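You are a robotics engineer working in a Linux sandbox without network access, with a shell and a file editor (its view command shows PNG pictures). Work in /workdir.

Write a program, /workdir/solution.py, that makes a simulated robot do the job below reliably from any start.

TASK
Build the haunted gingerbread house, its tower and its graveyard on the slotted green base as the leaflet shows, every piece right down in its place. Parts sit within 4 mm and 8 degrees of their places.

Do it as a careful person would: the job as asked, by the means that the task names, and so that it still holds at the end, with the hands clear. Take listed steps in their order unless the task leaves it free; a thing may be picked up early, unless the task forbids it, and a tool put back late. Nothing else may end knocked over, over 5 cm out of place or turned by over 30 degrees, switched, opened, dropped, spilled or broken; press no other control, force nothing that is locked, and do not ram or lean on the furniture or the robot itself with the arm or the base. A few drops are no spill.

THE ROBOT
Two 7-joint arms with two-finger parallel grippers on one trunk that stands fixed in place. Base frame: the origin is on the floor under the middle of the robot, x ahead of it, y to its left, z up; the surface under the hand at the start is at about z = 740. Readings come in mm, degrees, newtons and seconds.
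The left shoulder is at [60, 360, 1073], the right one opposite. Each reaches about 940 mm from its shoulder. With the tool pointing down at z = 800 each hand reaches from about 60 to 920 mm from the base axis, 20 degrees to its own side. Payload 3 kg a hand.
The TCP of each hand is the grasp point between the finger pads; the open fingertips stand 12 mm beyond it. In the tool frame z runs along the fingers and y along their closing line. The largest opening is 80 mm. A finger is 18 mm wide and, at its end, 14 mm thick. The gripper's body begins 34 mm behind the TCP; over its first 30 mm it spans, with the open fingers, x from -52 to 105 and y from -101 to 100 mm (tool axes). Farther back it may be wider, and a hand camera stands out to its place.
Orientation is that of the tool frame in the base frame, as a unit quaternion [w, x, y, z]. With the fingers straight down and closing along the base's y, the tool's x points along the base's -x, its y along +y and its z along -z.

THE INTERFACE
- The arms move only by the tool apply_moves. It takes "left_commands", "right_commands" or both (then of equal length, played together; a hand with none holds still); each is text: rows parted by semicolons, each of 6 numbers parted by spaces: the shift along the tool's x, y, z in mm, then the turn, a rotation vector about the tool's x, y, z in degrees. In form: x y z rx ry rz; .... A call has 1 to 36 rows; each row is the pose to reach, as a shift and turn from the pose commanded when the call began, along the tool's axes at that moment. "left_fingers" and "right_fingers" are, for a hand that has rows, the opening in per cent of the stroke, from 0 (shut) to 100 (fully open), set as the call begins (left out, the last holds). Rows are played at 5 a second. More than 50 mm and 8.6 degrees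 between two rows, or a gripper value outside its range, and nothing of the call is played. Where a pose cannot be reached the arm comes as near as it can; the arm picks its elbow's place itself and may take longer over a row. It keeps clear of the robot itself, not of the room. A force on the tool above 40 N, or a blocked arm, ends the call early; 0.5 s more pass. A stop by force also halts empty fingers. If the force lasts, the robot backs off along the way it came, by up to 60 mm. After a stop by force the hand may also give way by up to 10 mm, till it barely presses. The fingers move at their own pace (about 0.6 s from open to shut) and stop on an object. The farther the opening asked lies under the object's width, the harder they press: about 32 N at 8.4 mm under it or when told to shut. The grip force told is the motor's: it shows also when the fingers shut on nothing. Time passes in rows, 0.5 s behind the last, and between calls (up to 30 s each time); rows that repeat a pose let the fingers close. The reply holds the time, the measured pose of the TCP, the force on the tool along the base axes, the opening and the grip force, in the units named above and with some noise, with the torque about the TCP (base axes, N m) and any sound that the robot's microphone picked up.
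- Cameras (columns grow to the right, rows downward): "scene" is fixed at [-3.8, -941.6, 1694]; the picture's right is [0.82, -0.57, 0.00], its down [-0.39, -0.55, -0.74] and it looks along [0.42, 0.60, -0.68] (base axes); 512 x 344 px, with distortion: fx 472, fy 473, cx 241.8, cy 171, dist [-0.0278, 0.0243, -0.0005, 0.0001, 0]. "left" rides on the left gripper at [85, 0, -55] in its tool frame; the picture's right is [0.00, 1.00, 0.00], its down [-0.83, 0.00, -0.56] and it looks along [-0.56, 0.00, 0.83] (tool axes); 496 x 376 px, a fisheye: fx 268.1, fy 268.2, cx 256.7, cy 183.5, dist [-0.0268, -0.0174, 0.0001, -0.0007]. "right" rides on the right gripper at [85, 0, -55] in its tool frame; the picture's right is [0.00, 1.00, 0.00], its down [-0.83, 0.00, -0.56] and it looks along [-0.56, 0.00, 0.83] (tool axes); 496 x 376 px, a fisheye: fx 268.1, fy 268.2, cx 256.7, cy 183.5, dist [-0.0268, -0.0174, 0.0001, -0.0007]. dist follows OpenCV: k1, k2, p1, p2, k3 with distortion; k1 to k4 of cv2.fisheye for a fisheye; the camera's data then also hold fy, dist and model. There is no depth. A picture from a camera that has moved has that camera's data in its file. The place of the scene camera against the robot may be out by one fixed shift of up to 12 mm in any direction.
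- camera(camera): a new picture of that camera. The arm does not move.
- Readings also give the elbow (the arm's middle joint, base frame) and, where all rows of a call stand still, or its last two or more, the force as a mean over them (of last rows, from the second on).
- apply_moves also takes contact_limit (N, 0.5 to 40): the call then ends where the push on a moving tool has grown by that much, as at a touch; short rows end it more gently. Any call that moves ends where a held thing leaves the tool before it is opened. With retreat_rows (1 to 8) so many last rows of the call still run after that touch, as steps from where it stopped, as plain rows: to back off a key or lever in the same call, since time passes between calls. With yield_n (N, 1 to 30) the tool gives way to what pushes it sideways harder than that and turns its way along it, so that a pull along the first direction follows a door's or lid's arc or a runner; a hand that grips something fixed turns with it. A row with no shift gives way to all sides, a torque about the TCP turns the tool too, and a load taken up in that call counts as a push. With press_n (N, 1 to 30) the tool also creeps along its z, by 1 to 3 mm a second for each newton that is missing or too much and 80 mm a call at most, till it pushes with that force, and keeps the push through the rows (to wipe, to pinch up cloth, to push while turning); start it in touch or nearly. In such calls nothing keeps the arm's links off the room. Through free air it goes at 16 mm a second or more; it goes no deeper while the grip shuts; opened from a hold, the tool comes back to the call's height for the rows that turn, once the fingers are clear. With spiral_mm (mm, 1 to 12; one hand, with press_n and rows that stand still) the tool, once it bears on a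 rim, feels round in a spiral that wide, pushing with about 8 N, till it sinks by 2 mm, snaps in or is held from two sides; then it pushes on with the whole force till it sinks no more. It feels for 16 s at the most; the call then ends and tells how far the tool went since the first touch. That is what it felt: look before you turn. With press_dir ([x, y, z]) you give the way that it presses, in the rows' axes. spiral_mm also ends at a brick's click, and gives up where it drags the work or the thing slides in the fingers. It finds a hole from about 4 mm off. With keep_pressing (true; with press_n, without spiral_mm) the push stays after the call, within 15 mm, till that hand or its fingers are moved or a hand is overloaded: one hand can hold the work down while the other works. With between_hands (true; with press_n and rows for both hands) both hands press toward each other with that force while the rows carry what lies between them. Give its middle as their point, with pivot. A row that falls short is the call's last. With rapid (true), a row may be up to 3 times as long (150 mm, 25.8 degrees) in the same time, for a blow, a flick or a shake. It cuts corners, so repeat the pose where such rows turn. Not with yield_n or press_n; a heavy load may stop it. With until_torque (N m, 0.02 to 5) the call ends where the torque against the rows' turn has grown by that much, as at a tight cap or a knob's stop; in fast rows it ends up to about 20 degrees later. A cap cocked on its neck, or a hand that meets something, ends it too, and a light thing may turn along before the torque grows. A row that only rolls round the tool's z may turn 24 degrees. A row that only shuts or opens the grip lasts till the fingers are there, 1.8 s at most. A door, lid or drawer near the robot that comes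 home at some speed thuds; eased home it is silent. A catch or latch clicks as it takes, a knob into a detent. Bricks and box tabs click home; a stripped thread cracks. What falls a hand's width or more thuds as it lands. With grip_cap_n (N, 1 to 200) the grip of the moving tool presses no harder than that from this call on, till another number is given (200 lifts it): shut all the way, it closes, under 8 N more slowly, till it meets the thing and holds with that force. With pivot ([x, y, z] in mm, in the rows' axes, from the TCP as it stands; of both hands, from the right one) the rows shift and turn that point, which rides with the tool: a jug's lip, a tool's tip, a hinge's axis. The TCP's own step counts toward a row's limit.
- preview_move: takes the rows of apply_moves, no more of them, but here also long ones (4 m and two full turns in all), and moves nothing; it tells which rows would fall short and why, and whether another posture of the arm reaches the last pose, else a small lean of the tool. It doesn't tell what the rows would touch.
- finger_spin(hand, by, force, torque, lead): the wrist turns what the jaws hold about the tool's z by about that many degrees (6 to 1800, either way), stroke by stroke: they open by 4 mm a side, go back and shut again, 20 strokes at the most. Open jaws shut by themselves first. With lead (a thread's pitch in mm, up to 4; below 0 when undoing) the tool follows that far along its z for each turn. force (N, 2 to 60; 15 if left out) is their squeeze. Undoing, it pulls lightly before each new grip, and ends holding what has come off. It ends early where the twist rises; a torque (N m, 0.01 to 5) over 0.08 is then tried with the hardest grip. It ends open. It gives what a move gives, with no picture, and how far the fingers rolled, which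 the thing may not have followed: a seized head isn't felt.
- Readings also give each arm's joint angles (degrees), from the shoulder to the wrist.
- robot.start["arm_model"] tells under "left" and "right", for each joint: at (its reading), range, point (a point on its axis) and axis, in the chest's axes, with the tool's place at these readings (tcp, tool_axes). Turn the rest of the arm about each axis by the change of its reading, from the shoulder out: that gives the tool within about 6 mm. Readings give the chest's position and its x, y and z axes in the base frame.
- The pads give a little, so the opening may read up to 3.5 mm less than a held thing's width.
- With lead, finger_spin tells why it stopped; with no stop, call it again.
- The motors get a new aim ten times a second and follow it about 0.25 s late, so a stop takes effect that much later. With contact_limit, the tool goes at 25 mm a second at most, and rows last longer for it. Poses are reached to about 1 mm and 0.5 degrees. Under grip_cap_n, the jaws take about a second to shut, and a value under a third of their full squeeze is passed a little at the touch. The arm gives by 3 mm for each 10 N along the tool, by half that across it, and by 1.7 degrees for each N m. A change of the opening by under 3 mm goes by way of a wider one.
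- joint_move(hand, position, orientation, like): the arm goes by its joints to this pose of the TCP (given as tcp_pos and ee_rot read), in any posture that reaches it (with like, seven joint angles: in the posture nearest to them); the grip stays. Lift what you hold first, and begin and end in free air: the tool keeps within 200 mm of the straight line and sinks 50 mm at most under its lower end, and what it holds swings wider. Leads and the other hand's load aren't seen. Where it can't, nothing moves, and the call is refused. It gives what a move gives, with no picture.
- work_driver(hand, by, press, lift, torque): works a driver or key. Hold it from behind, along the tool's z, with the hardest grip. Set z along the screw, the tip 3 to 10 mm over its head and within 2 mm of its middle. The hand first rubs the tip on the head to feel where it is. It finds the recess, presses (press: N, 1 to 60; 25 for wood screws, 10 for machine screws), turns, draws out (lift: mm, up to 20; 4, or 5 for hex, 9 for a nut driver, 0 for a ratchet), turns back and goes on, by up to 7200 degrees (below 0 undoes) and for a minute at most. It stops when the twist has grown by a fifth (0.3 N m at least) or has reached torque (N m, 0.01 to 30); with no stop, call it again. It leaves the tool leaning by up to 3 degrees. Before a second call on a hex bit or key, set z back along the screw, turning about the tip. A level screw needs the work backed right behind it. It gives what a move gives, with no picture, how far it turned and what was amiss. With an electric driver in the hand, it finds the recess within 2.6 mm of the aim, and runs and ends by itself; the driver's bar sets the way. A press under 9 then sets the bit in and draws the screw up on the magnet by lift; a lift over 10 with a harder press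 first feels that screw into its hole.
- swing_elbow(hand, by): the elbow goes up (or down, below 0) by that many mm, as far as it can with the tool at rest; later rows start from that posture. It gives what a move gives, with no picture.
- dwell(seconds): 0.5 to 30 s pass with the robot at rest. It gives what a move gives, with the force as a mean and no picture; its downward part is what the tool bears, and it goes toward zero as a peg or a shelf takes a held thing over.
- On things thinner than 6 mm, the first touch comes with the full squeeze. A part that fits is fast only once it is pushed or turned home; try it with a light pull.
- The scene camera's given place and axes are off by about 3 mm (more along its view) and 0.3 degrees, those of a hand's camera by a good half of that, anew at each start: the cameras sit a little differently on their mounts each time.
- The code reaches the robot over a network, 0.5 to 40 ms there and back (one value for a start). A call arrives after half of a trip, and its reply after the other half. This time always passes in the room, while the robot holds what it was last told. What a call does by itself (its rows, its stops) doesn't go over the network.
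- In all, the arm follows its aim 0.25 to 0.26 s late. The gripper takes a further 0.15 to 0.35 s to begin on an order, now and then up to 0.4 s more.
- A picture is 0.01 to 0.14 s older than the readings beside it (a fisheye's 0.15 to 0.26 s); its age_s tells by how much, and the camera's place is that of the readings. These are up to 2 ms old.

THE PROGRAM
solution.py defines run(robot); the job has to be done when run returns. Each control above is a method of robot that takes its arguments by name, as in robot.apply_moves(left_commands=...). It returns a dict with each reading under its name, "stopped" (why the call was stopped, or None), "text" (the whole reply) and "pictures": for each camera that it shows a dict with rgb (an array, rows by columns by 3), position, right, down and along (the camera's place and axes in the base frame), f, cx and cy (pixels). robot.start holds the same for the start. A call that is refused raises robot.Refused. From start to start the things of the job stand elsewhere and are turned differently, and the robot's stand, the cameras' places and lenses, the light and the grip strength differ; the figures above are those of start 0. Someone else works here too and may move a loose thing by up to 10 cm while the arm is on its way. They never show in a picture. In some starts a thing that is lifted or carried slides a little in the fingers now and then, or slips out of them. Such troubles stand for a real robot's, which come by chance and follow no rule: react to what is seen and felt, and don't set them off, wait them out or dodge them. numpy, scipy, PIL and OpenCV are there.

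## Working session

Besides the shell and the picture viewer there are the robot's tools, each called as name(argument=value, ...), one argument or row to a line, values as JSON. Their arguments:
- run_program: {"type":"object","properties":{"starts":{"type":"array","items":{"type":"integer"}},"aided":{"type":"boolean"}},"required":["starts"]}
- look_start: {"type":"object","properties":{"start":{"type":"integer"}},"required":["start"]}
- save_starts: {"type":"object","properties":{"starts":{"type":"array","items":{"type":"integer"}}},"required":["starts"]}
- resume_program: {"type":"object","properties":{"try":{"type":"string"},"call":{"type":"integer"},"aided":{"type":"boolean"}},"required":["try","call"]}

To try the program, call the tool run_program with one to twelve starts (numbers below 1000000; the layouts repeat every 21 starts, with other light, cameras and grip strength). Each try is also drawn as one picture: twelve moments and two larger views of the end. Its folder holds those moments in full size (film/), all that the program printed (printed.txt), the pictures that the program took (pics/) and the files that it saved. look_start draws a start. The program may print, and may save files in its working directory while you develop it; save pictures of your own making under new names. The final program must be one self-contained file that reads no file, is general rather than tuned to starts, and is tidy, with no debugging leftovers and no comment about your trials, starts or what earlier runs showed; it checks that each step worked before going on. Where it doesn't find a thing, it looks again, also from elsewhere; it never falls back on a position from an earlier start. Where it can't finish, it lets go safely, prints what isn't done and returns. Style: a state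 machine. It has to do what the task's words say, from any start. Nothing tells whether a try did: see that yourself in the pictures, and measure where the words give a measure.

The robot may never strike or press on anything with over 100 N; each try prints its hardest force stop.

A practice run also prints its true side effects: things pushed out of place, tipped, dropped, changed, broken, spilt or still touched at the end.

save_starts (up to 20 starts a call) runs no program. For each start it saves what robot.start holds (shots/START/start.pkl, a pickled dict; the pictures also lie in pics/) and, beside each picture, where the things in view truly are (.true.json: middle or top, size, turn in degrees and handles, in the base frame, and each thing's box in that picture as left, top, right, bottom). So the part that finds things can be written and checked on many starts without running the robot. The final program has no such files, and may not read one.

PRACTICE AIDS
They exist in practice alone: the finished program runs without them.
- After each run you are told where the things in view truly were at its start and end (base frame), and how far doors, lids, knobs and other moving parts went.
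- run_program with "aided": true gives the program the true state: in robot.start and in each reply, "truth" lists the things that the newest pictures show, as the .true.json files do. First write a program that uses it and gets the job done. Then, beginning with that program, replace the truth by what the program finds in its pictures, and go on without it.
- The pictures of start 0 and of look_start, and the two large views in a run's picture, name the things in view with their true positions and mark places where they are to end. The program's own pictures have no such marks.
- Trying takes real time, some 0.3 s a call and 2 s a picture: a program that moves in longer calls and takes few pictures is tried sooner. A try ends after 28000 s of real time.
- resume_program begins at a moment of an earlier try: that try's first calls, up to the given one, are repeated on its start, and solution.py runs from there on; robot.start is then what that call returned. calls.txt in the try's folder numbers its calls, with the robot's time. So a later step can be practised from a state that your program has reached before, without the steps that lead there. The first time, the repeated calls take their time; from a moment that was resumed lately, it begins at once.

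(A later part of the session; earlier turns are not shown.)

```bash
cd /workdir; ls dev dev/src; wc -l dev/src/*.py
```

```text
dev:
a.png
b.png
basemap.py
build.py
c.png
c1.py
c2.py
cal.py
cam.py
col1.py
col2.py
data.py
e1.py
ed.py
feas.py
held.py
hooks.py
lay.py
lay2.py
leaf.py
mk.py
mv.py
p1.py
p2.py
p3.py
pal.py
res.py
rp.py
s1.py
s2.py
s3.py
sheet.py
sheet_left0.png
sheet_left1.png
sheet_right0.png
sheet_right1.png
sheet_scene0.png
sheet_scene1.png
sol.py
src
t.py
t1.py
tw.py
unroll.py
v1.py
v2.py
why.py
x1.py
x2.py

dev/src:
10_geom.py
20_kit.py
30_arm.py
40_world.py
45_plan.py
50_body.py
60_view.py
70_search.py
80_eyes.py
90_builder.py
   220 dev/src/10_geom.py
   222 dev/src/20_kit.py
   168 dev/src/30_arm.py
   212 dev/src/40_world.py
   187 dev/src/45_plan.py
   180 dev/src/50_body.py
   356 dev/src/60_view.py
   186 dev/src/70_search.py
   256 dev/src/80_eyes.py
   260 dev/src/90_builder.py
  2247 total
```

```bash
cd /workdir/dev; cat src/10_geom.py src/20_kit.py
```

```text
"""Builds the haunted gingerbread house on its slotted base, in the order of the leaflet.

Every part is modelled as a few convex solids. The models are fitted to the hand cameras'
pictures, grasps are chosen against them, and a state machine (class Builder) takes each part
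from where it is seen to its place. Lengths are in mm, angles in degrees, poses are 4x4 matrices.
"""
from collections import Counter
from copy import deepcopy
from dataclasses import dataclass, field
from enum import Enum, auto
from functools import cache, cached_property, lru_cache
from itertools import product

import cv2
import numpy as np
from scipy.sparse.csgraph import dijkstra
from scipy.spatial import ConvexHull
from scipy.spatial.transform import Rotation

# ----------------------------------------------------------------------------------------------
# Geometry
# ----------------------------------------------------------------------------------------------

UP = np.array([0.0, 0.0, 1.0])


def pose_of(place=(0, 0, 0), rotation=np.eye(3)):
    pose = np.eye(4)
    pose[:3, :3], pose[:3, 3] = rotation, place
    return pose


def shift(x=0.0, y=0.0, z=0.0):
    return pose_of((x, y, z))


def turn(x=0.0, y=0.0, z=0.0):
    """The turn by a rotation vector, as a pose."""
    return pose_of(rotation=Rotation.from_rotvec([x, y, z], degrees=True).as_matrix())


def inverse(pose):
    return np.linalg.inv(pose)


def carry(pose, points):
    """The points, given in the frame of the pose (or of each pose), in the frame outside it."""
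    place = pose[:3, 3] if pose.ndim == 2 else pose[..., None, :3, 3]
    return points @ np.swapaxes(pose[..., :3, :3], -1, -2) + place


def unit(vectors):
    return vectors / np.maximum(np.linalg.norm(vectors, axis=-1, keepdims=True), 1e-9)


def dot(a, b):
    return (a * b).sum(-1)


def rotation_vector(rotation):
    return Rotation.from_matrix(rotation).as_rotvec(degrees=True)


def angle_between(a, b):
    return np.degrees(np.arccos(np.clip(dot(unit(a), unit(b)), -1, 1)))


def yaw_of(pose):
    return np.degrees(np.arctan2(pose[1, 0], pose[0, 0]))


def apart(a, b):
    """The distance and the angle between two poses."""
    return np.linalg.norm(a[:3, 3] - b[:3, 3]), np.linalg.norm(rotation_vector(a[:3, :3].T @ b[:3, :3]))


def along_line(a, b, spacing):
    """Points spread evenly between a and b, and the length that each stands for."""
    length = np.linalg.norm(b - a)
    count = max(1, round(length / spacing))
    return a + np.outer((np.arange(count) + 0.5) / count, b - a), length / count


# A point on an edge: its direction, the normals of the two faces, and the way into the material.
EDGE = np.dtype([("at", float, 3), ("along", float, 3), ("one", float, 3), ("other", float, 3),
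                 ("inward", float, 3), ("length", float), ("colour", int)])
# A point on a face.
SPOT = np.dtype([("at", float, 3), ("normal", float, 3), ("area", float), ("colour", int)])


def edge_points(a, b, one, other, inward, colour, spacing):
    points, length = along_line(a, b, spacing)
    return [(p, unit(b - a), one, other, unit(inward), length, colour) for p in points]


class Solid:
    """A convex piece of one colour."""

    def __init__(self, corners, colour, spacing=3.5):
        hull = ConvexHull(np.array(corners, float))
        self.colour, self.corners = colour, hull.points[hull.vertices]
        self.planes = np.unique(hull.equations.round(4), axis=0)
        edges, spots = [], []
        for i, triangle in enumerate(hull.simplices):
            normal = hull.equations[i, :3]
            for k, j in enumerate(hull.neighbors[i]):
                beside = hull.equations[j, :3]
                if j > i and normal @ beside < 0.9999:
                    a, b = hull.points[np.delete(triangle, k)]
                    edges += edge_points(a, b, normal, beside, -normal - beside, colour, spacing)
            a, b, c = hull.points[triangle]
            area = np.linalg.norm(np.cross(b - a, c - a)) / 2
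            count = max(1, round(area / (1.6 * spacing) ** 2))
            for n in range(count):
                u, v = np.sqrt((n + 0.5) / count), (0.5 + 0.618 * n) % 1
                spots.append((a + u * (b - a + v * (c - b)), normal, area / count, colour))
        self.edges, self.spots = np.array(edges, EDGE), np.array(spots, SPOT)

    def outside(self, points):
        """How far the points lie outside the solid (below zero: inside)."""
        return (points @ self.planes[:, :3].T + self.planes[:, 3]).max(-1)

    def entry(self, eye, rays):
        """How far each ray from the eye runs until it enters the solid (inf if it misses)."""
        slope = rays @ self.planes[:, :3].T
        reach = -(eye @ self.planes[:, :3].T + self.planes[:, 3]) / np.where(slope == 0, 1e-12, slope)
        enter = np.where(slope < 0, reach, 0).max(1)
        return np.where(enter < np.where(slope >= 0, reach, np.inf).min(1), enter, np.inf)


def block(x, y, z, colour, spacing=3.5):
    return Solid(list(product(x, y, z)), colour, spacing)


def square(width, z, colour):
    return block((-width / 2, width / 2), (-width / 2, width / 2), z, colour)


def plate(outline, thickness, colour):
    """A flat piece with this outline in x and z."""
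    return Solid([(x, y, z) for x, z in outline for y in (-thickness / 2, thickness / 2)], colour)


def circle(radius, count=20):
    angles = np.linspace(0, 2 * np.pi, count, endpoint=False)
    return radius * np.column_stack([np.cos(angles), np.sin(angles)])


def lathe(profile, colour):
    """A round piece about z with this profile of radius and height."""
    return Solid([(x, y, z) for radius, z in profile for x, y in circle(radius)], colour)


def rectangle(width, depth):
    return np.array([(-1, -1), (1, -1), (1, 1), (-1, 1)]) * (width / 2, depth / 2)


def slab(x, y, z, rounding, colour):
    """A level board with rounded corners."""
    ring = circle(rounding, 12)
    inner = product((x[0] + rounding, x[1] - rounding), (y[0] + rounding, y[1] - rounding))
    return Solid([(u, v, w) for corner in inner for u, v in ring + corner for w in z], colour, 9)


def rim(outline, middle, colour):
    """The edge points of a level outline that has this colour around it."""
    corners = np.column_stack([outline, np.zeros(len(outline))]) + middle
    edges = []
    for a, b in zip(corners, np.roll(corners, -1, 0)):
        edges += edge_points(a, b, UP, -UP, np.cross(b - a, UP), colour, 6.0)
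    return np.array(edges, EDGE)


class Shape:
    """Convex solids that move as one, and rims drawn on them."""

    def __init__(self, solids, rims=()):
        self.solids = solids
        self.corners = np.concatenate([s.corners for s in solids])
        self.middle = (self.corners.min(0) + self.corners.max(0)) / 2
        self.radius = np.linalg.norm(self.corners - self.middle, axis=1).max()
        edges, spots = np.concatenate([s.edges for s in solids]), np.concatenate([s.spots for s in solids])
        self.spots = spots[self.outside(spots["at"] + 0.3 * spots["normal"]) > 0]
        self.edges = np.concatenate([edges, *rims])
        self.skin = np.concatenate([self.corners, edges["at"], self.spots["at"]])

    def outside(self, points):
        return np.min([s.outside(points) for s in self.solids], axis=0)

    def entry(self, pose, eye, rays):
        """How far each ray runs until it meets the shape at this pose."""
        eye, rays = carry(inverse(pose), eye), rays @ pose[:3, :3]
        reach = np.full(len(rays), np.inf)
        near = np.linalg.norm(np.cross(rays, self.middle - eye), axis=1) < self.radius
        if near.any():
            reach[near] = np.min([s.entry(eye, rays[near]) for s in self.solids], axis=0)
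        return reach

    def outline(self, pose, eye):
        """The edge points of the shape at this pose that the eye sees against something else."""
        eye, edges = carry(inverse(pose), eye), self.edges
        sight = unit(edges["at"] - eye)
        keep = dot(sight, edges["one"]) * dot(sight, edges["other"]) < 0
        edges, sight = edges[keep], sight[keep]
        outward = np.cross(sight, edges["along"])
        edges["length"] *= np.linalg.norm(outward, axis=1)
        outward = -unit(outward) * np.sign(dot(outward, edges["inward"]))[:, None]
        flat = dot(edges["one"], edges["other"]) < -0.999
        beside, reach = unit(edges["at"] + 0.7 * outward - eye), np.linalg.norm(edges["at"] - eye, axis=1)
        keep = np.ones(len(edges), bool)
        for solid in self.solids:
            met = solid.entry(eye, beside)
            hidden = np.where(edges["colour"] == solid.colour, met < np.inf, met < reach + 1)
            keep &= np.where(flat, met > reach - 6, ~hidden)
        edges = edges[keep]
        edges["at"], edges["along"] = carry(pose, edges["at"]), edges["along"] @ pose[:3, :3].T
        edges["inward"] = -outward[keep] @ pose[:3, :3].T
        return edges


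# ----------------------------------------------------------------------------------------------
# The kit. A part's frame has z up and its origin where the part's tab or peg meets its body.
# ----------------------------------------------------------------------------------------------

PALE, BLUE, WOOD, GREEN, BISCUIT, PURPLE, ORANGE, BRICK, STONE, LIQUORICE, YELLOW, BLACK, ICING = range(13)

TABLE_Z, RACK_Z, BASE_Z = 740.0, 764.5, 768.0
PEG, PANEL, PLAY = 9.5, 7.0, 1.0


@dataclass(eq=False)
class Kind:
    """A sort of part.
    holds: places for the pads, as (middle, heading of the closing line, its slant, cost).
    peg: the length of its tab, or the sort of its peg.
    sides: in how many headings it has the same form; faces: in how many it also looks the same.
    rests: the tilts at which it can rest. marks: spots of colour that tell how it is turned."""
    name: str
    shape: Shape
    holds: list
    peg: object = None
    sides: int = 2
    faces: int = 2
    rests: tuple = (0, 90)
    marks: np.ndarray = None

    def twist(self, steps):
        return turn(z=360 * steps / self.sides)

    def fits(self, peg):
        """Whether it can stand in the slot or hole that is made for this tab or peg."""
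        if all(isinstance(length, (int, float)) for length in (peg, self.peg)):
            return peg >= self.peg
        return peg is not None and peg == self.peg


ACROSS, ALONG, ROUND = 0, 90, 24


def tab(length, colour):
    return block((-length / 2, length / 2), (-PANEL / 2, PANEL / 2), (-PEG, 0), colour)


def round_peg(colour):
    return lathe([(6.0, -PEG), (6.9, 1 - PEG), (6.9, 0)], colour)


def marks(colour, *places):
    """Spots of this colour at these (place, normal)."""
    return np.array([(place, normal, 1, colour) for place, normal in places], SPOT)


def face_holds(*places):
    """Holds across a panel's thickness at these (x, z, cost) and at their mirror images."""
    return [((side * x, 0, z), ACROSS, 0, cost) for x, z, cost in places for side in {1, -1 if x else 1}]


def middle_holds(heading, *places):
    """Holds on a part's axis at these (z, cost)."""
    return [((0, 0, z), heading, 0, cost) for z, cost in places]


def gable(name, tab_length):
    wall = plate([(-45, 0), (45, 0), (45, 59.5), (0, 104.5), (-45, 59.5)], PANEL, BISCUIT)
    holds = face_holds((0, 84, 0), (0, 91, 0.2), (12, 76, 0.1), (23, 65, 0.1), (34, 52, 0.3), (34, 32, 0.5))
    holds += [((side * 15.2, 0, 77.5), ALONG, side * 22.5, 5) for side in (-1, 1)]
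    return Kind(name, Shape([wall, tab(tab_length, BISCUIT)]), holds, tab_length)


def side_wall():
    wall = block((-30.5, 30.5), (-PANEL / 2, PANEL / 2), (0, 58), BISCUIT)
    holds = face_holds((0, 47, 0), (0, 53, 0.2), (20, 48, 0.2), (23, 53, 0.4))
    holds += middle_holds(ALONG, (47, 0.2), (53, 0.3), (32, 0.2))
    return Kind("side wall", Shape([wall, tab(40, BISCUIT)]), holds, 40)


def fence():
    solids = [tab(56, STONE), block((-36.5, 36.5), (-PANEL / 2, PANEL / 2), (0, 7), STONE),
              block((-36.5, 36.5), (-PANEL / 2, PANEL / 2), (14.5, 19), STONE)]
    solids += [plate([(x - 3.5, 7), (x + 3.5, 7), (x + 3.5, 23), (x, 28.5), (x - 3.5, 23)], PANEL, STONE)
               for x in range(-33, 34, 11)]
    holds = face_holds((0, 14, 0), (0, 20, 0.2), (11, 16, 0.1), (22, 16, 0.2), (27.5, 19, 0.4))
    return Kind("fence", Shape(solids), holds + middle_holds(ALONG, (15, 0.8), (19, 0.9)), 56)


def gravestone():
    head = [(x, 22 + z) for x, z in circle(13, 16) if z > -1] + [(-13, 0), (13, 0)]
    holds = face_holds((0, 20, 0), (0, 27, 0.1), (6, 23, 0.2), (8, 27, 0.3))
    holds += middle_holds(ALONG, (18, 0.1), (25, 0.3))
    holds += [((rise * np.sin(np.radians(slant)), 0, 22 + rise * np.cos(np.radians(slant))), ALONG, slant, 1.0)
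              for slant in (-30, -20, 20, 30) for rise in (6,)]
    return Kind("gravestone", Shape([plate(head, PANEL, STONE), tab(16, STONE)]), holds, 16)


def tree():
    solids = [tab(21.5, LIQUORICE), block((-12.5, 12.5), (-PANEL / 2, PANEL / 2), (0, 6), LIQUORICE),
              plate([(-5, 6), (5, 6), (4.2, 79), (0, 82), (-4.2, 79)], PANEL, LIQUORICE)]
    for side in (-1, 1):
        for a, b, radius in (((0, 32), (18, 44), 3), ((18, 44), (20, 58), 3),
                             ((0, 62), (12, 73), 2.6), ((12, 73), (13.5, 87), 2.6)):
            ends = [(side * (x + u), z + v) for x, z in (a, b) for u, v in circle(radius, 8)]
            solids.append(plate(ends, PANEL, LIQUORICE))
    holds = face_holds((0, 68, 0), (0, 75, 0.2), (0, 58, 0.2)) + middle_holds(ALONG, (81, 0.7), (55, 0.5))
    return Kind("tree", Shape(solids), holds, 21.5)


def roof():
    slopes = [plate([(0, 51.3), (0, 58.6), (side * 58, 3.6), (side * 54.4, 0)], 92, PURPLE) for side in (-1, 1)]
    holds = middle_holds(ACROSS, (68, 0.1), (71, 0.2)) + middle_holds(ALONG, (63, 0), (67, 0.1))
    return Kind("roof", Shape(slopes + [square(22, (48, 73), PURPLE)]), holds, rests=(0,))


def drum(name, radius, height, window_z):
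    body = lathe([(radius, 0), (radius, height)], BISCUIT)
    holds = middle_holds(ACROSS, (height - 22, 0), (height - 13, 0.05), (height - 6, 0.3))

    def around(headings, *heights):
        normals = [turn(z=heading)[:3, 0] for heading in headings]
        return [(radius * normal + z * UP, normal) for normal in normals for z in heights]

    across = [heading + 57 * aside / radius for heading in range(0, 360, 90) for aside in range(-4, 5, 2)]
    windows, ring = around(across, window_z - 5, window_z + 4), around(range(0, 360, 9), height - 1.3)
    looks = np.concatenate([marks(YELLOW, *windows), marks(ICING, *ring)])
    return Kind(name, Shape([body, round_peg(BISCUIT)]), holds, "round", ROUND, 4, (0, 90, 180), looks)


def spire():
    solids = [lathe([(20.3, 0), (21.2, 5), (19.3, 11), (15, 18), (9.2, 26)], PURPLE),
              lathe([(9.2, 26), (0.8, 48.4)], PURPLE), round_peg(PURPLE)]
    return Kind("spire", Shape(solids), middle_holds(ACROSS, (7, 0), (11, 0.1)), "round", ROUND, ROUND, (0, 31, 116))


def chimney():
    cap = [(x, y, z) for width, z in ((21.6, 19.7), (21.6, 23), (19.6, 24.5)) for x, y in rectangle(width, width)]
    solids = [square(12, (-PEG, 0), BRICK), square(18, (0, 19.7), BRICK), Solid(cap, PALE)]
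    return Kind("chimney", Shape(solids), middle_holds(ACROSS, (17, 0), (22, 0.1)), "square", 4, 4, (0, 84, 180))


def pumpkin():
    solids = [lathe([(8, 0), (12.7, 4), (14.3, 9), (14.2, 13), (12.4, 18), (7, 21)], ORANGE), round_peg(ORANGE),
              square(3.4, (20.5, 27), ORANGE)]
    holds = middle_holds(ACROSS, (12, 0), (15, 0.2))
    return Kind("pumpkin", Shape(solids), holds, "round", ROUND, ROUND, (0, 58, 145), marks(BLACK, ((0, 0, 23), UP)))


def ghost():
    body = lathe([(14.4, 0), (13.2, 12), (11.7, 22), (9.8, 29), (7.4, 34), (4.4, 37), (1, 38.8)], PALE)
    holds = middle_holds(ACROSS, (13, 0), (19, 0.1), (24, 0.4))
    face = marks(BLACK, ((-4.3, -10.1, 27.3), (-0.4, -0.9, 0.2)), ((4.3, -10.1, 27.3), (0.4, -0.9, 0.2)),
                 ((0, -12.2, 20.3), (0, -1, 0.1)))
    return Kind("ghost", Shape([body, round_peg(PALE)]), holds, "round", ROUND, 1, (0, 98), face)


KINDS = {kind.name: kind for kind in (
    side_wall(), gable("window gable", 70), gable("door gable", 50), roof(), drum("wide drum", 20, 52, 22),
    drum("slim drum", 16, 40, 19), spire(), chimney(), pumpkin(), ghost(), tree(), gravestone(), fence())}


@dataclass(eq=False)
class Place:
    """Where a part may be put: its pose on the base, on the bench or on the part named. The leaflet's
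    places have the number of their step and, once it is there, their part. Where there is no
    socket, the part just lies."""
    step: int
    kind: str
    pose: np.ndarray
    on: str = "base"
    socket: bool = True
    part: object = None


def leaflet_places():
    return [Place(2, "side wall", shift(-66.5, 30) @ turn(z=90)), Place(2, "side wall", shift(16.5, 30) @ turn(z=90)),
            Place(2, "window gable", shift(-25, 65)), Place(3, "door gable", shift(-25, -5)),
            Place(4, "roof", shift(-25, 30, 53.2)),
            Place(5, "wide drum", shift(72, 42)), Place(5, "slim drum", shift(z=52), "wide drum"),
            Place(6, "spire", shift(z=40), "slim drum"), Place(6, "chimney", shift(z=73), "roof"),
            Place(7, "pumpkin", shift(-66, -40)), Place(7, "ghost", shift(-108, -34)),
            Place(7, "tree", shift(-110, 40)),
            Place(8, "gravestone", shift(32, -36)), Place(8, "gravestone", shift(70, -36)),
            Place(8, "gravestone", shift(108, -36)),
            Place(9, "fence", shift(-90, -76)), Place(9, "fence", shift(70, -76))]


def base_shape():
    """The green base, with its origin in the middle of its top."""
    slots = [(-25, 65, 70, PANEL), (-25, -5, 50, PANEL), (-66.5, 30, PANEL, 40), (16.5, 30, PANEL, 40),
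             (-110, 40, 22, PANEL), (32, -36, 16, PANEL), (70, -36, 16, PANEL), (108, -36, 16, PANEL),
             (-90, -76, 56, PANEL), (70, -76, 56, PANEL)]
    rims = [rim(rectangle(w + PLAY, d + PLAY), (x, y, 0), GREEN) for x, y, w, d in slots]
    rims += [rim(circle(7.7, 12), (x, y, 0), GREEN) for x, y in ((72, 42), (-108, -34), (-66, -40))]
    rims += [rim(rectangle(23.1, 10.6), (-25 + 2 * (-1) ** n, -20 - 15 * n, 0.6), GREEN) for n in range(5)]
    return Shape([slab((-142, 142), (-92, 92), (-16, 0), 8, GREEN)], rims)


# The bench is the mat with its two racks; its origin is the mat's middle, level with the racks' tops.
RACK_SLOTS = [("window gable", -215, 100), ("tree", -320, 100), ("door gable", -215, 10), ("side wall", -320, 10),
              ("side wall", -215, -45), ("fence", -320, -45), ("fence", -215, -100),
              ("gravestone", 195, -112), ("gravestone", 253, -112), ("gravestone", 311, -112)]
RACK_HOLES = [("wide drum", 195, 0), ("slim drum", 265, 0), ("spire", 335, 0), ("pumpkin", 195, -60), ("ghost", 265, -60),
              ("chimney", 335, -60)]


def bench_shape():
    slabs = [slab((-387, 387), (-162, 162), (-24.5, -12.5), 5, BLUE),
             slab((-365, -164), (-122, 122), (-12.5, 0), 6, WOOD), slab((165, 365), (-130, 30), (-12.5, 0), 6, WOOD)]
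    return Shape(slabs, [rim(rectangle(13, 13) if name == "chimney" else circle(7.7, 12), (x, y, 0), WOOD)
                         for name, x, y in RACK_HOLES])


def leaflet_shape():
    """The leaning sheet and its green view from above, with the origin in the middle of its foot."""
    lean = shift(z=2) @ turn(x=-28.5)
    boxes = ((((-210, 210), (0, 3), (0, 299)), PALE), (((73, 179), (-1.5, 0), (12, 80)), GREEN),
             (((95, 137), (-2, -1.5), (41, 74)), PURPLE))
    return Shape([Solid(carry(lean, np.array(list(product(*box)), float)), colour, 9) for box, colour in boxes])


BASE, BENCH, LEAFLET = base_shape(), bench_shape(), leaflet_shape()
PATH = Shape([block((-39, -11), (-86, -14), (0, 0.6), PALE, 100)])
```

```bash
cd /workdir/dev; cat src/30_arm.py src/40_world.py
```

```text
# ----------------------------------------------------------------------------------------------
# The robot's body
# ----------------------------------------------------------------------------------------------

HANDS = ("left", "right")
OTHER = {"left": "right", "right": "left"}
STROKE = 80.0
DOWN = turn(y=180)
# The hand's camera in the tool's frame; its axes are the picture's right, down and line of sight.
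LENS = pose_of((85, 0, -55), np.array([[0, 1, 0], [-0.8263, 0, -0.5632], [-0.5632, 0, 0.8263]]).T)

# Boxes (x, y, z ranges in the tool's frame): a finger, with y counted from its pad, and the hand.
FINGER = [((-9, 9), (0, 13.4), (-4.5, 12.4)), ((-10, 10), (8, 19.5), (-13, -4.5)), ((-10.5, 10.5), (10, 26), (-34, -13))]
PALM = [((-18, 18), (-96, 96), (-42, -34)), ((-22, 22), (-103, 103), (-78, -40)), ((-30, 30), (-103, 103), (-105, -78)),
        ((-52, -22), (-16, 16), (-82, -43)), ((74, 110), (-14, 14), (-80, -45)), ((28, 76), (-6, 6), (-97, -66)),
        ((-45, 45), (-45, 45), (-200, -100)), ((0, 80), (-80, 0), (-150, -105)), ((-8, 8), (-100, -45), (-122, -105))]
HAND_BALLS = np.array([(0, 0, -12, 30), (0, -72, -70, 45), (0, -25, -70, 48), (0, 25, -70, 48), (0, 72, -70, 45),
                       (0, -40, -10, 28), (0, 40, -10, 28), (90, 0, -63, 26), (-35, 0, -62, 30), (0, 0, -140, 55),
                       (45, -45, -128, 40)], float)
PAD_Z, APPROACH = 4.0, 40.0
MIRROR = np.array([1, -1, 1])


def gripper_boxes(gap, sweep=0.0):
    """The low and high corners of the gripper's boxes, drawn out backwards by sweep."""
    finger = np.array(FINGER, float) + [[0], [gap / 2], [0]]
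    boxes = np.sort(np.concatenate([finger, finger * MIRROR[:, None], PALM]), axis=2)
    return boxes[..., 0] - (0, 0, sweep), boxes[..., 1]


def box_depth(points, boxes):
    """How deep each point lies in the boxes (below zero: outside)."""
    low, high = boxes
    return np.minimum(points[:, None] - low, high - points[:, None]).min(2).max(1)


def box_skin(boxes, spacing, sweep=0.0):
    """Points on the outside of these boxes, drawn out backwards by sweep."""
    low, high = np.array(boxes, float)[..., 0] - (0, 0, sweep), np.array(boxes, float)[..., 1]
    points = np.array([point for a, b in zip(low, high) for point in product(
        *(np.linspace(u, v, 1 + int(np.ceil((v - u) / spacing))) for u, v in zip(a, b)))])
    return points[box_depth(points, (low, high)) < 0.1]


FINGER_SKIN, PALM_SKIN = box_skin(FINGER, 4.5), box_skin(PALM[:6], 9)
WRIST_SKIN = box_skin(PALM[6:], 20)


@dataclass
class Grasps:
    """All grasps of a kind: the tool's poses in the part's frame by side and number, the part's
    width between the pads and the cost by number."""
    tools: np.ndarray
    widths: np.ndarray
    costs: np.ndarray


@cache
def grasps_of(kind):
    """Each hold of the kind, with the tool leaning about the closing line as far as it can; from the
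    side also with the fingertips alone, as a lying part may need."""
    found = []
    leans = range(-135, 136, 15) if kind.sides == ROUND else range(-130, 131, 10)
    for (middle, heading, slant, cost), lean, back in product(kind.holds, leans, (0, 6 if kind.sides == 2 else 4)):
        if back and (abs(lean) < 60 or (kind.sides == 2 and heading == ACROSS)):
            continue
        tool = shift(*middle) @ turn(y=slant) @ turn(z=heading) @ turn(y=lean) @ DOWN @ shift(z=-PAD_Z - back)
        skin = carry(inverse(tool), kind.shape.skin)
        pinched = skin[(np.abs(skin[:, [0, 2]] - (0, PAD_Z)) < 9).all(1), 1]
        width, aside = np.ptp(pinched), (pinched.max() + pinched.min()) / 2
        if width < STROKE - 4 and box_depth(skin - (0, aside, 0), gripper_boxes(width + 3, APPROACH)).max() < -1:
            found.append((tool @ shift(y=aside), width, cost + 0.4 * back))
    tools, widths, costs = map(np.array, zip(*found))
    return Grasps(np.array([kind.twist(side) @ tools for side in range(kind.sides)]), widths, costs)


class Arm:
    """An arm's kinematics, from the robot's own description. Works on many postures at once."""

    def __init__(self, model, chest):
        self.at = np.array(model["at"], float)
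        self.low, self.high = np.array(model["range"], float).T
        self.points = carry(chest, np.array(model["point"], float))
        self.axes = unit(np.array(model["axis"], float)) @ chest[:3, :3].T
        tool_axes = Rotation.from_matrix(np.array(model["tool_axes"], float).T).as_matrix()
        self.tool = chest @ pose_of(model["tcp"], tool_axes)
        self.shoulder = self.points[0]
        self.roll_sign = np.sign(self.axes[6] @ self.tool[:3, 2])
        self.home = self.solve((shift(430, 1.15 * self.shoulder[1], 1060) @ DOWN)[None])[0][0]
        self.trunk = np.array([(*(self.shoulder - (0, 0, drop)), 110) for drop in (0, 150, 300)])

    def forward(self, joints):
        """The tool's poses, and a point on each joint's axis with that axis."""
        moved = np.tile(np.eye(4), (len(joints), 1, 1))
        points, axes = [], []
        for point, axis, change in zip(self.points, self.axes, np.radians(joints - self.at).T):
            points.append(moved[:, :3, :3] @ point + moved[:, :3, 3])
            axes.append(moved[:, :3, :3] @ axis)
            cross = np.cross(np.eye(3), axis)
            step = np.tile(np.eye(4), (len(joints), 1, 1))
            step[:, :3, :3] += np.sin(change)[:, None, None] * cross + (1 - np.cos(change))[:, None, None] * (cross @ cross)
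            step[:, :3, 3] = point - step[:, :3, :3] @ point
            moved = moved @ step
        return moved @ self.tool, np.stack(points, 1), np.stack(axes, 1)

    def step_towards(self, joints, goals, ease):
        """One damped step towards the goals that also eases the elbow up. Returns joints and misses."""
        tools, points, axes = self.forward(joints)
        twist = Rotation.from_matrix(goals[:, :3, :3] @ tools[:, :3, :3].transpose(0, 2, 1)).as_rotvec()
        error = np.hstack([(goals[:, :3, 3] - tools[:, :3, 3]) / 300, twist])
        miss = np.linalg.norm(error, axis=1)
        error *= np.minimum(1, 0.4 / np.maximum(miss, 1e-9))[:, None]
        rates = np.concatenate([np.cross(axes, tools[:, None, :3, 3] - points) / 300, axes], 2)
        wish = -ease * np.radians(joints) * (0, 0, 1, 0, 0.3, 0, 0)
        stiffness = rates.transpose(0, 2, 1) @ rates + (1e-4 + 0.05 * miss ** 2)[:, None, None] * np.eye(6)
        wanted = error - (wish[:, None] @ rates)[:, 0]
        change = (rates @ np.linalg.solve(stiffness, wanted[..., None]))[..., 0] + wish
        joints = joints + np.degrees(np.clip(change, -0.4, 0.4))
        joints[:, :6] = np.clip(joints[:, :6], self.low[:6] + (4, 4, 4, 24, 4, 6), self.high[:6] - 4)
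        return joints, 300 * miss

    def solve(self, goals, joints=None):
        """An elbow-up posture for each goal, near the joints if given, and its strain (inf where the
        goal is out of reach)."""
        if not len(goals):
            return np.zeros((0, 7)), np.zeros(0)
        middle = (self.low[6] + self.high[6]) / 2
        if joints is None:
            reach = goals[:, :3, 3] - 200 * goals[:, :3, 2] - self.shoulder
            joints = np.tile([0.0, 25, 0, 105, 0, 50, 0], (len(goals), 1))
            joints[:, 0] = np.degrees(np.arctan2(reach[:, 1], reach[:, 0])) * np.sign(self.axes[0, 2])
            off = self.forward(joints)[0][:, :3, :3].transpose(0, 2, 1) @ goals[:, :3, :3]
            joints[:, 6] = self.roll_sign * np.degrees(np.arctan2(off[:, 1, 0] - off[:, 0, 1], off[:, 0, 0] + off[:, 1, 1]))
            for _ in range(14):
                joints, _ = self.step_towards(joints, goals, 0.3)
            joints[:, 6] = (joints[:, 6] - middle + 180) % 360 - 180 + middle
        for _ in range(8):
            joints, miss = self.step_towards(joints, goals, 0.0)
        return joints, np.where(miss < 0.5, self.strain(joints), np.inf)

    def strain(self, joints):
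        """A cost for postures near full stretch, near a straight wrist or near a joint's end."""
        room = np.minimum(joints - self.low, self.high - joints)
        cost = (np.maximum(0, 62 - joints[:, 3]) / 20) ** 2 + (np.maximum(0, 22 - joints[:, 5]) / 16) ** 2
        cost += ((np.maximum(0, 30 - room) / 20) ** 2 * (1, 1, 1, 0.3, 1, 0, 1)).sum(1) + (joints[:, 4] / 150) ** 2
        return np.where((room[:, 6] > 7) & (joints[:, 3] > 37), cost, np.inf)

    def balls(self, joints):
        """Balls (x, y, z, radius) that cover the arm, from the upper arm to the wrist."""
        tools, points, _ = self.forward(joints)
        elbow, wrist = points[:, 3], points[:, 4]
        head = tools[:, :3, 3] - 207 * tools[:, :3, 2]
        chain = [((self.shoulder + elbow) / 2, 80), (elbow, 95), (wrist, 68), (head, 55)]
        chain += [(elbow + share * (wrist - elbow), 72) for share in (0.3, 0.55, 0.8)]
        return np.stack([np.column_stack([middle, np.full(len(tools), radius)]) for middle, radius in chain], 1)

    def all_balls(self, joints):
        """Balls that cover the arm and its hand."""
        hand = np.tile(HAND_BALLS, (len(joints), 1, 1))
        hand[..., :3] = carry(self.forward(joints)[0], HAND_BALLS[:, :3])
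        return np.concatenate([self.balls(joints), hand], 1)


def ball_gap(sets, balls):
    """The gap between each set of balls and these balls."""
    return (np.linalg.norm(sets[..., None, :3] - balls[:, :3], axis=-1) - sets[..., None, 3] - balls[:, 3]).min((-1, -2))


# ----------------------------------------------------------------------------------------------
# What is on the table
# ----------------------------------------------------------------------------------------------

@dataclass(eq=False)
class Thing:
    """Something on the table. Its pose is None while it has not been seen, and doubt is how far
    that pose may be out. A seated part has its tab or peg in a slot or hole; a faced one has had
    its marks seen. What is no part always stands at its level."""
    name: str
    shape: Shape
    kind: Kind = None
    pose: np.ndarray = None
    doubt: float = 0.0
    seated: bool = False
    level: float = None
    faced: bool = False

    @property
    def middle(self):
        return carry(self.pose, self.shape.middle)


class World:
    def __init__(self):
        self.base, self.bench = Thing("base", BASE, level=BASE_Z), Thing("bench", BENCH, level=RACK_Z)
        self.leaflet = Thing("leaflet", LEAFLET, doubt=4, level=TABLE_Z)
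        self.places = leaflet_places()
        self.racks = [Place(0, name, shift(x, y), "bench") for name, x, y in RACK_SLOTS + RACK_HOLES]
        self.parts = [Thing(place.kind, KINDS[place.kind].shape, KINDS[place.kind]) for place in self.places]

    def seen(self, *but):
        things = [self.base, self.bench, self.leaflet] + self.parts
        return [thing for thing in things if thing.pose is not None and thing not in but]

    def copy(self):
        things = [self.base, self.bench, self.leaflet] + self.parts
        return deepcopy(self, {id(fixed): fixed for thing in things for fixed in (thing.shape, thing.kind)})

    def open_places(self):
        return [place for place in self.places if place.part is None]

    def spare_parts(self, kind=None):
        """The parts, of this kind if one is named, that are not yet in a place of the leaflet."""
        return [part for part in self.parts
                if kind in (None, part.name) and all(place.part is not part for place in self.places)]

    def below(self, place):
        """The place of the part that bears this one, if a part does."""
        return next((other for other in self.places if other.kind == place.on), None)

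    def ground(self, place):
        """The base or the bench, whichever bears this place."""
        return self.bench if place.on == "bench" else self.base

    def goal(self, place):
        """The pose that the part of this place is to have, as things stand now."""
        below = self.below(place)
        if below is None:
            return self.ground(place).pose @ place.pose
        goal = self.goal(below) @ place.pose
        if below.part is not None:
            goal[:2, 3] = (below.part.pose @ place.pose)[:2, 3]
            if place.on == "roof":
                goal = goal @ turn(z=(yaw_of(below.part.pose) - yaw_of(goal) + 45) % 90 - 45)
        return goal

    def floor(self, points):
        """The height of the table, mat, rack or base under each point."""
        height = np.full(points.shape[:-1], TABLE_Z)
        for slab in (self.bench, self.base):
            for solid in slab.shape.solids if slab.pose is not None else ():
                local, low, high = carry(inverse(slab.pose), points), solid.corners.min(0), solid.corners.max(0)
                over = ((local[..., :2] > low[:2]) & (local[..., :2] < high[:2])).all(-1)
                height[over] = np.maximum(height[over], slab.pose[2, 3] + high[2])
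        return height

    def laid_down(self, shape, poses):
        """The poses moved up or down until the shape touches what is under it."""
        corners, poses = carry(poses, shape.corners), poses.copy()
        poses[..., 2, 3] += (self.floor(corners) - corners[..., 2]).max(-1)
        return poses

    def sockets(self, part):
        """The free slots and holes of the racks and the base in which the part can stand."""
        others = [other.pose[:3, 3] for other in self.seen(part) if other.kind]
        return [place for place in self.racks + self.places
                if place.on in ("base", "bench") and part.kind.fits(KINDS[place.kind].peg)
                and all(np.linalg.norm(other - self.goal(place)[:3, 3]) > 20 for other in others)]

    def borne_by(self, ground):
        """The parts that are seated on the base, or those on the bench."""
        seated = [part for part in self.seen() if part.seated]
        over = [np.abs(carry(inverse(self.base.pose), part.pose[:3, 3])) < BASE.corners.max(0) for part in seated]
        return [part for part, (x, y, _) in zip(seated, over) if (x and y) == (ground is self.base)]

    def put_ground(self, ground, pose):
        """Gives the base or the bench a new pose; what is seated on it goes along."""
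        for part in self.borne_by(ground):
            part.pose = pose @ inverse(ground.pose) @ part.pose
        ground.pose = pose


@lru_cache(maxsize=64)
def heights_of(shape, pose_bytes, doubt):
    """The shape's top as seen from above, on a millimetre grid, and that grid's first corner."""
    pose = np.frombuffer(pose_bytes).reshape(4, 4)
    corners, ceiling = carry(pose, shape.corners)[:, :2], 2000.0
    low, high = np.floor(corners.min(0) - doubt).astype(int), np.ceil(corners.max(0) + doubt).astype(int) + 1
    grid = np.mgrid[low[0]:high[0], low[1]:high[1]].reshape(2, -1).T
    eyes = carry(inverse(pose), np.column_stack([grid, np.full(len(grid), ceiling)]))
    depth = np.min([solid.entry(eyes, -pose[2:3, :3]) for solid in shape.solids], axis=0)
    heights = np.maximum(ceiling - depth, 0).reshape(high - low).astype(np.float32)
    return cv2.dilate(heights, cv2.getStructuringElement(cv2.MORPH_ELLIPSE, (2 * doubt + 1,) * 2)), low


class Terrain:
    """The heights of the table and of these things on it, to keep the robot clear of them."""
    CORNER, CELLS, MARGINS = np.array([200, -850]), np.array([1050, 1600]), (0, 1, 2, 3, 5, 7, 10, 14, 20)

    def __init__(self, things):
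        heights = np.full(self.CELLS, 4 * TABLE_Z, np.int16)
        for thing in things:
            patch, low = heights_of(thing.shape, thing.pose.tobytes(), round(thing.doubt))
            (x, y), (width, depth) = np.clip(low - self.CORNER, 0, self.CELLS - patch.shape), patch.shape
            heights[x:x + width, y:y + depth] = np.maximum(heights[x:x + width, y:y + depth], 4 * patch)
        self.layers = [heights]
        for margin in range(1, self.MARGINS[-1] + 1):
            heights = cv2.dilate(heights, cv2.getStructuringElement(cv2.MORPH_CROSS if margin % 2 else cv2.MORPH_RECT, (3, 3)))
            if margin in self.MARGINS:
                self.layers.append(heights)

    def room(self, points):
        """For each set of points (the last two axes), its distance from the terrain, up to 20 mm."""
        sets = points.reshape(-1, *points.shape[-2:])
        which, number = np.nonzero(sets[..., 2] < self.layers[0].max() / 4 + self.MARGINS[-1])
        near = sets[which, number]
        x, y = np.clip(np.rint(near[:, :2] - self.CORNER).astype(int), 0, self.CELLS - 1).T
        each, doubtful = np.full(len(near), -np.inf), np.arange(len(near))
        for margin, layer in zip(self.MARGINS[::-1], self.layers[::-1]):
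            doubtful = doubtful[each[doubtful] < margin]
            above = near[doubtful, 2] - layer[x[doubtful], y[doubtful]] / 4
            each[doubtful] = np.maximum(each[doubtful], np.minimum(margin, above))
        room = np.full(len(sets), float(self.MARGINS[-1]))
        np.minimum.at(room, which, each)
        return room.reshape(points.shape[:-2])

    def finger_room(self, tools, gaps):
        finger = FINGER_SKIN + np.multiply.outer(np.broadcast_to(gaps, len(tools)) / 2, (0, 1, 0))[:, None]
        return self.room(carry(tools, np.concatenate([finger, finger * MIRROR], 1)))

    def arm_room(self, tools, balls):
        """The room around the hand, less its fingers, and around the arm."""
        under = (balls[:, :, None, :3] + balls[:, :, None, 3:] * UNDERSIDE).reshape(-1, balls.shape[1] * len(UNDERSIDE), 3)
        return np.min([self.room(carry(tools, PALM_SKIN)) - 3.5, self.room(carry(tools, WRIST_SKIN)) - 7,
                       self.room(under) - 5], axis=0)


UNDERSIDE = np.vstack([[(0, 0, -1)]] + [np.column_stack([circle(np.cos(dip), 10), np.full(10, -np.sin(dip))])
                                        for dip in (0, 0.5, 1)])


# ----------------------------------------------------------------------------------------------
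# How to take hold of a part and where to put it
# ----------------------------------------------------------------------------------------------

@dataclass
class Stances:
    """An arm at a part in one pose, for every grasp (by side and number): the tool's pose, the
    posture, and the cost and the fingers' opening for picking the part up and for letting it go."""
    tools: np.ndarray
    joints: np.ndarray
    pick_cost: np.ndarray
    pick_opening: np.ndarray
    put_cost: np.ndarray
    put_opening: np.ndarray


def crowding(room):
    """The cost of having so little room."""
    return np.where(room > 0.4, (np.maximum(0, 7 - room) / 3.5) ** 2, np.inf)


def stances(terrain, arm, grasps, pose, seated):
    tools, sides = (pose @ grasps.tools).reshape(-1, 4, 4), len(grasps.tools)
    widths = np.tile(grasps.widths, sides)
    lean = angle_between(tools[:, :3, 2], -UP)
    cost = np.where(lean < 86, np.tile(grasps.costs, sides) / 2 + (lean / 55) ** 2, np.inf)
    if not seated:
        slant = np.degrees(np.arcsin(np.abs(tools[:, 2, 1]).clip(0, 1)))
        cost += np.where(slant < 30, (slant / 12) ** 2, np.inf)
    joints, room = np.zeros((len(tools), 7)), np.zeros(len(tools))
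    live = np.isfinite(cost)
    joints[live], strain = arm.solve(tools[live])
    cost[live] += np.maximum(strain, arm.solve(shift(z=APPROACH) @ tools[live], joints[live])[1])
    live = np.isfinite(cost)
    balls = arm.balls(joints[live])
    room[live] = np.minimum(terrain.arm_room(tools[live], balls), terrain.arm_room(tools[live] @ shift(z=-APPROACH), balls))
    live &= room > 0
    tables = []
    for slacks in (((18, 0), (11, 0.4), (7, 1.2)), ((10, 0), (6, 0.3), (3.5, 0.8))):
        costs = np.full((len(slacks), len(tools)), np.inf)
        openings = np.minimum(STROKE, widths + np.array(slacks)[:, :1])
        for n, (_, price) in enumerate(slacks):
            rooms = [terrain.finger_room(tools[live] @ shift(z=-back), gaps[live]) + 1.5
                     for back, gaps in ((0, widths), (0, openings[n]), (APPROACH / 2, openings[n]))]
            tight = np.where(np.min(rooms, axis=0) > 2, np.min(rooms + [room[live]], axis=0), 0)
            costs[n, live] = cost[live] + price + crowding(tight)
        tables += [costs.min(0), openings[costs.argmin(0), np.arange(len(tools))]]
    return Stances(*(table.reshape(sides, -1, *table.shape[1:]) for table in [tools, joints] + tables))
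```

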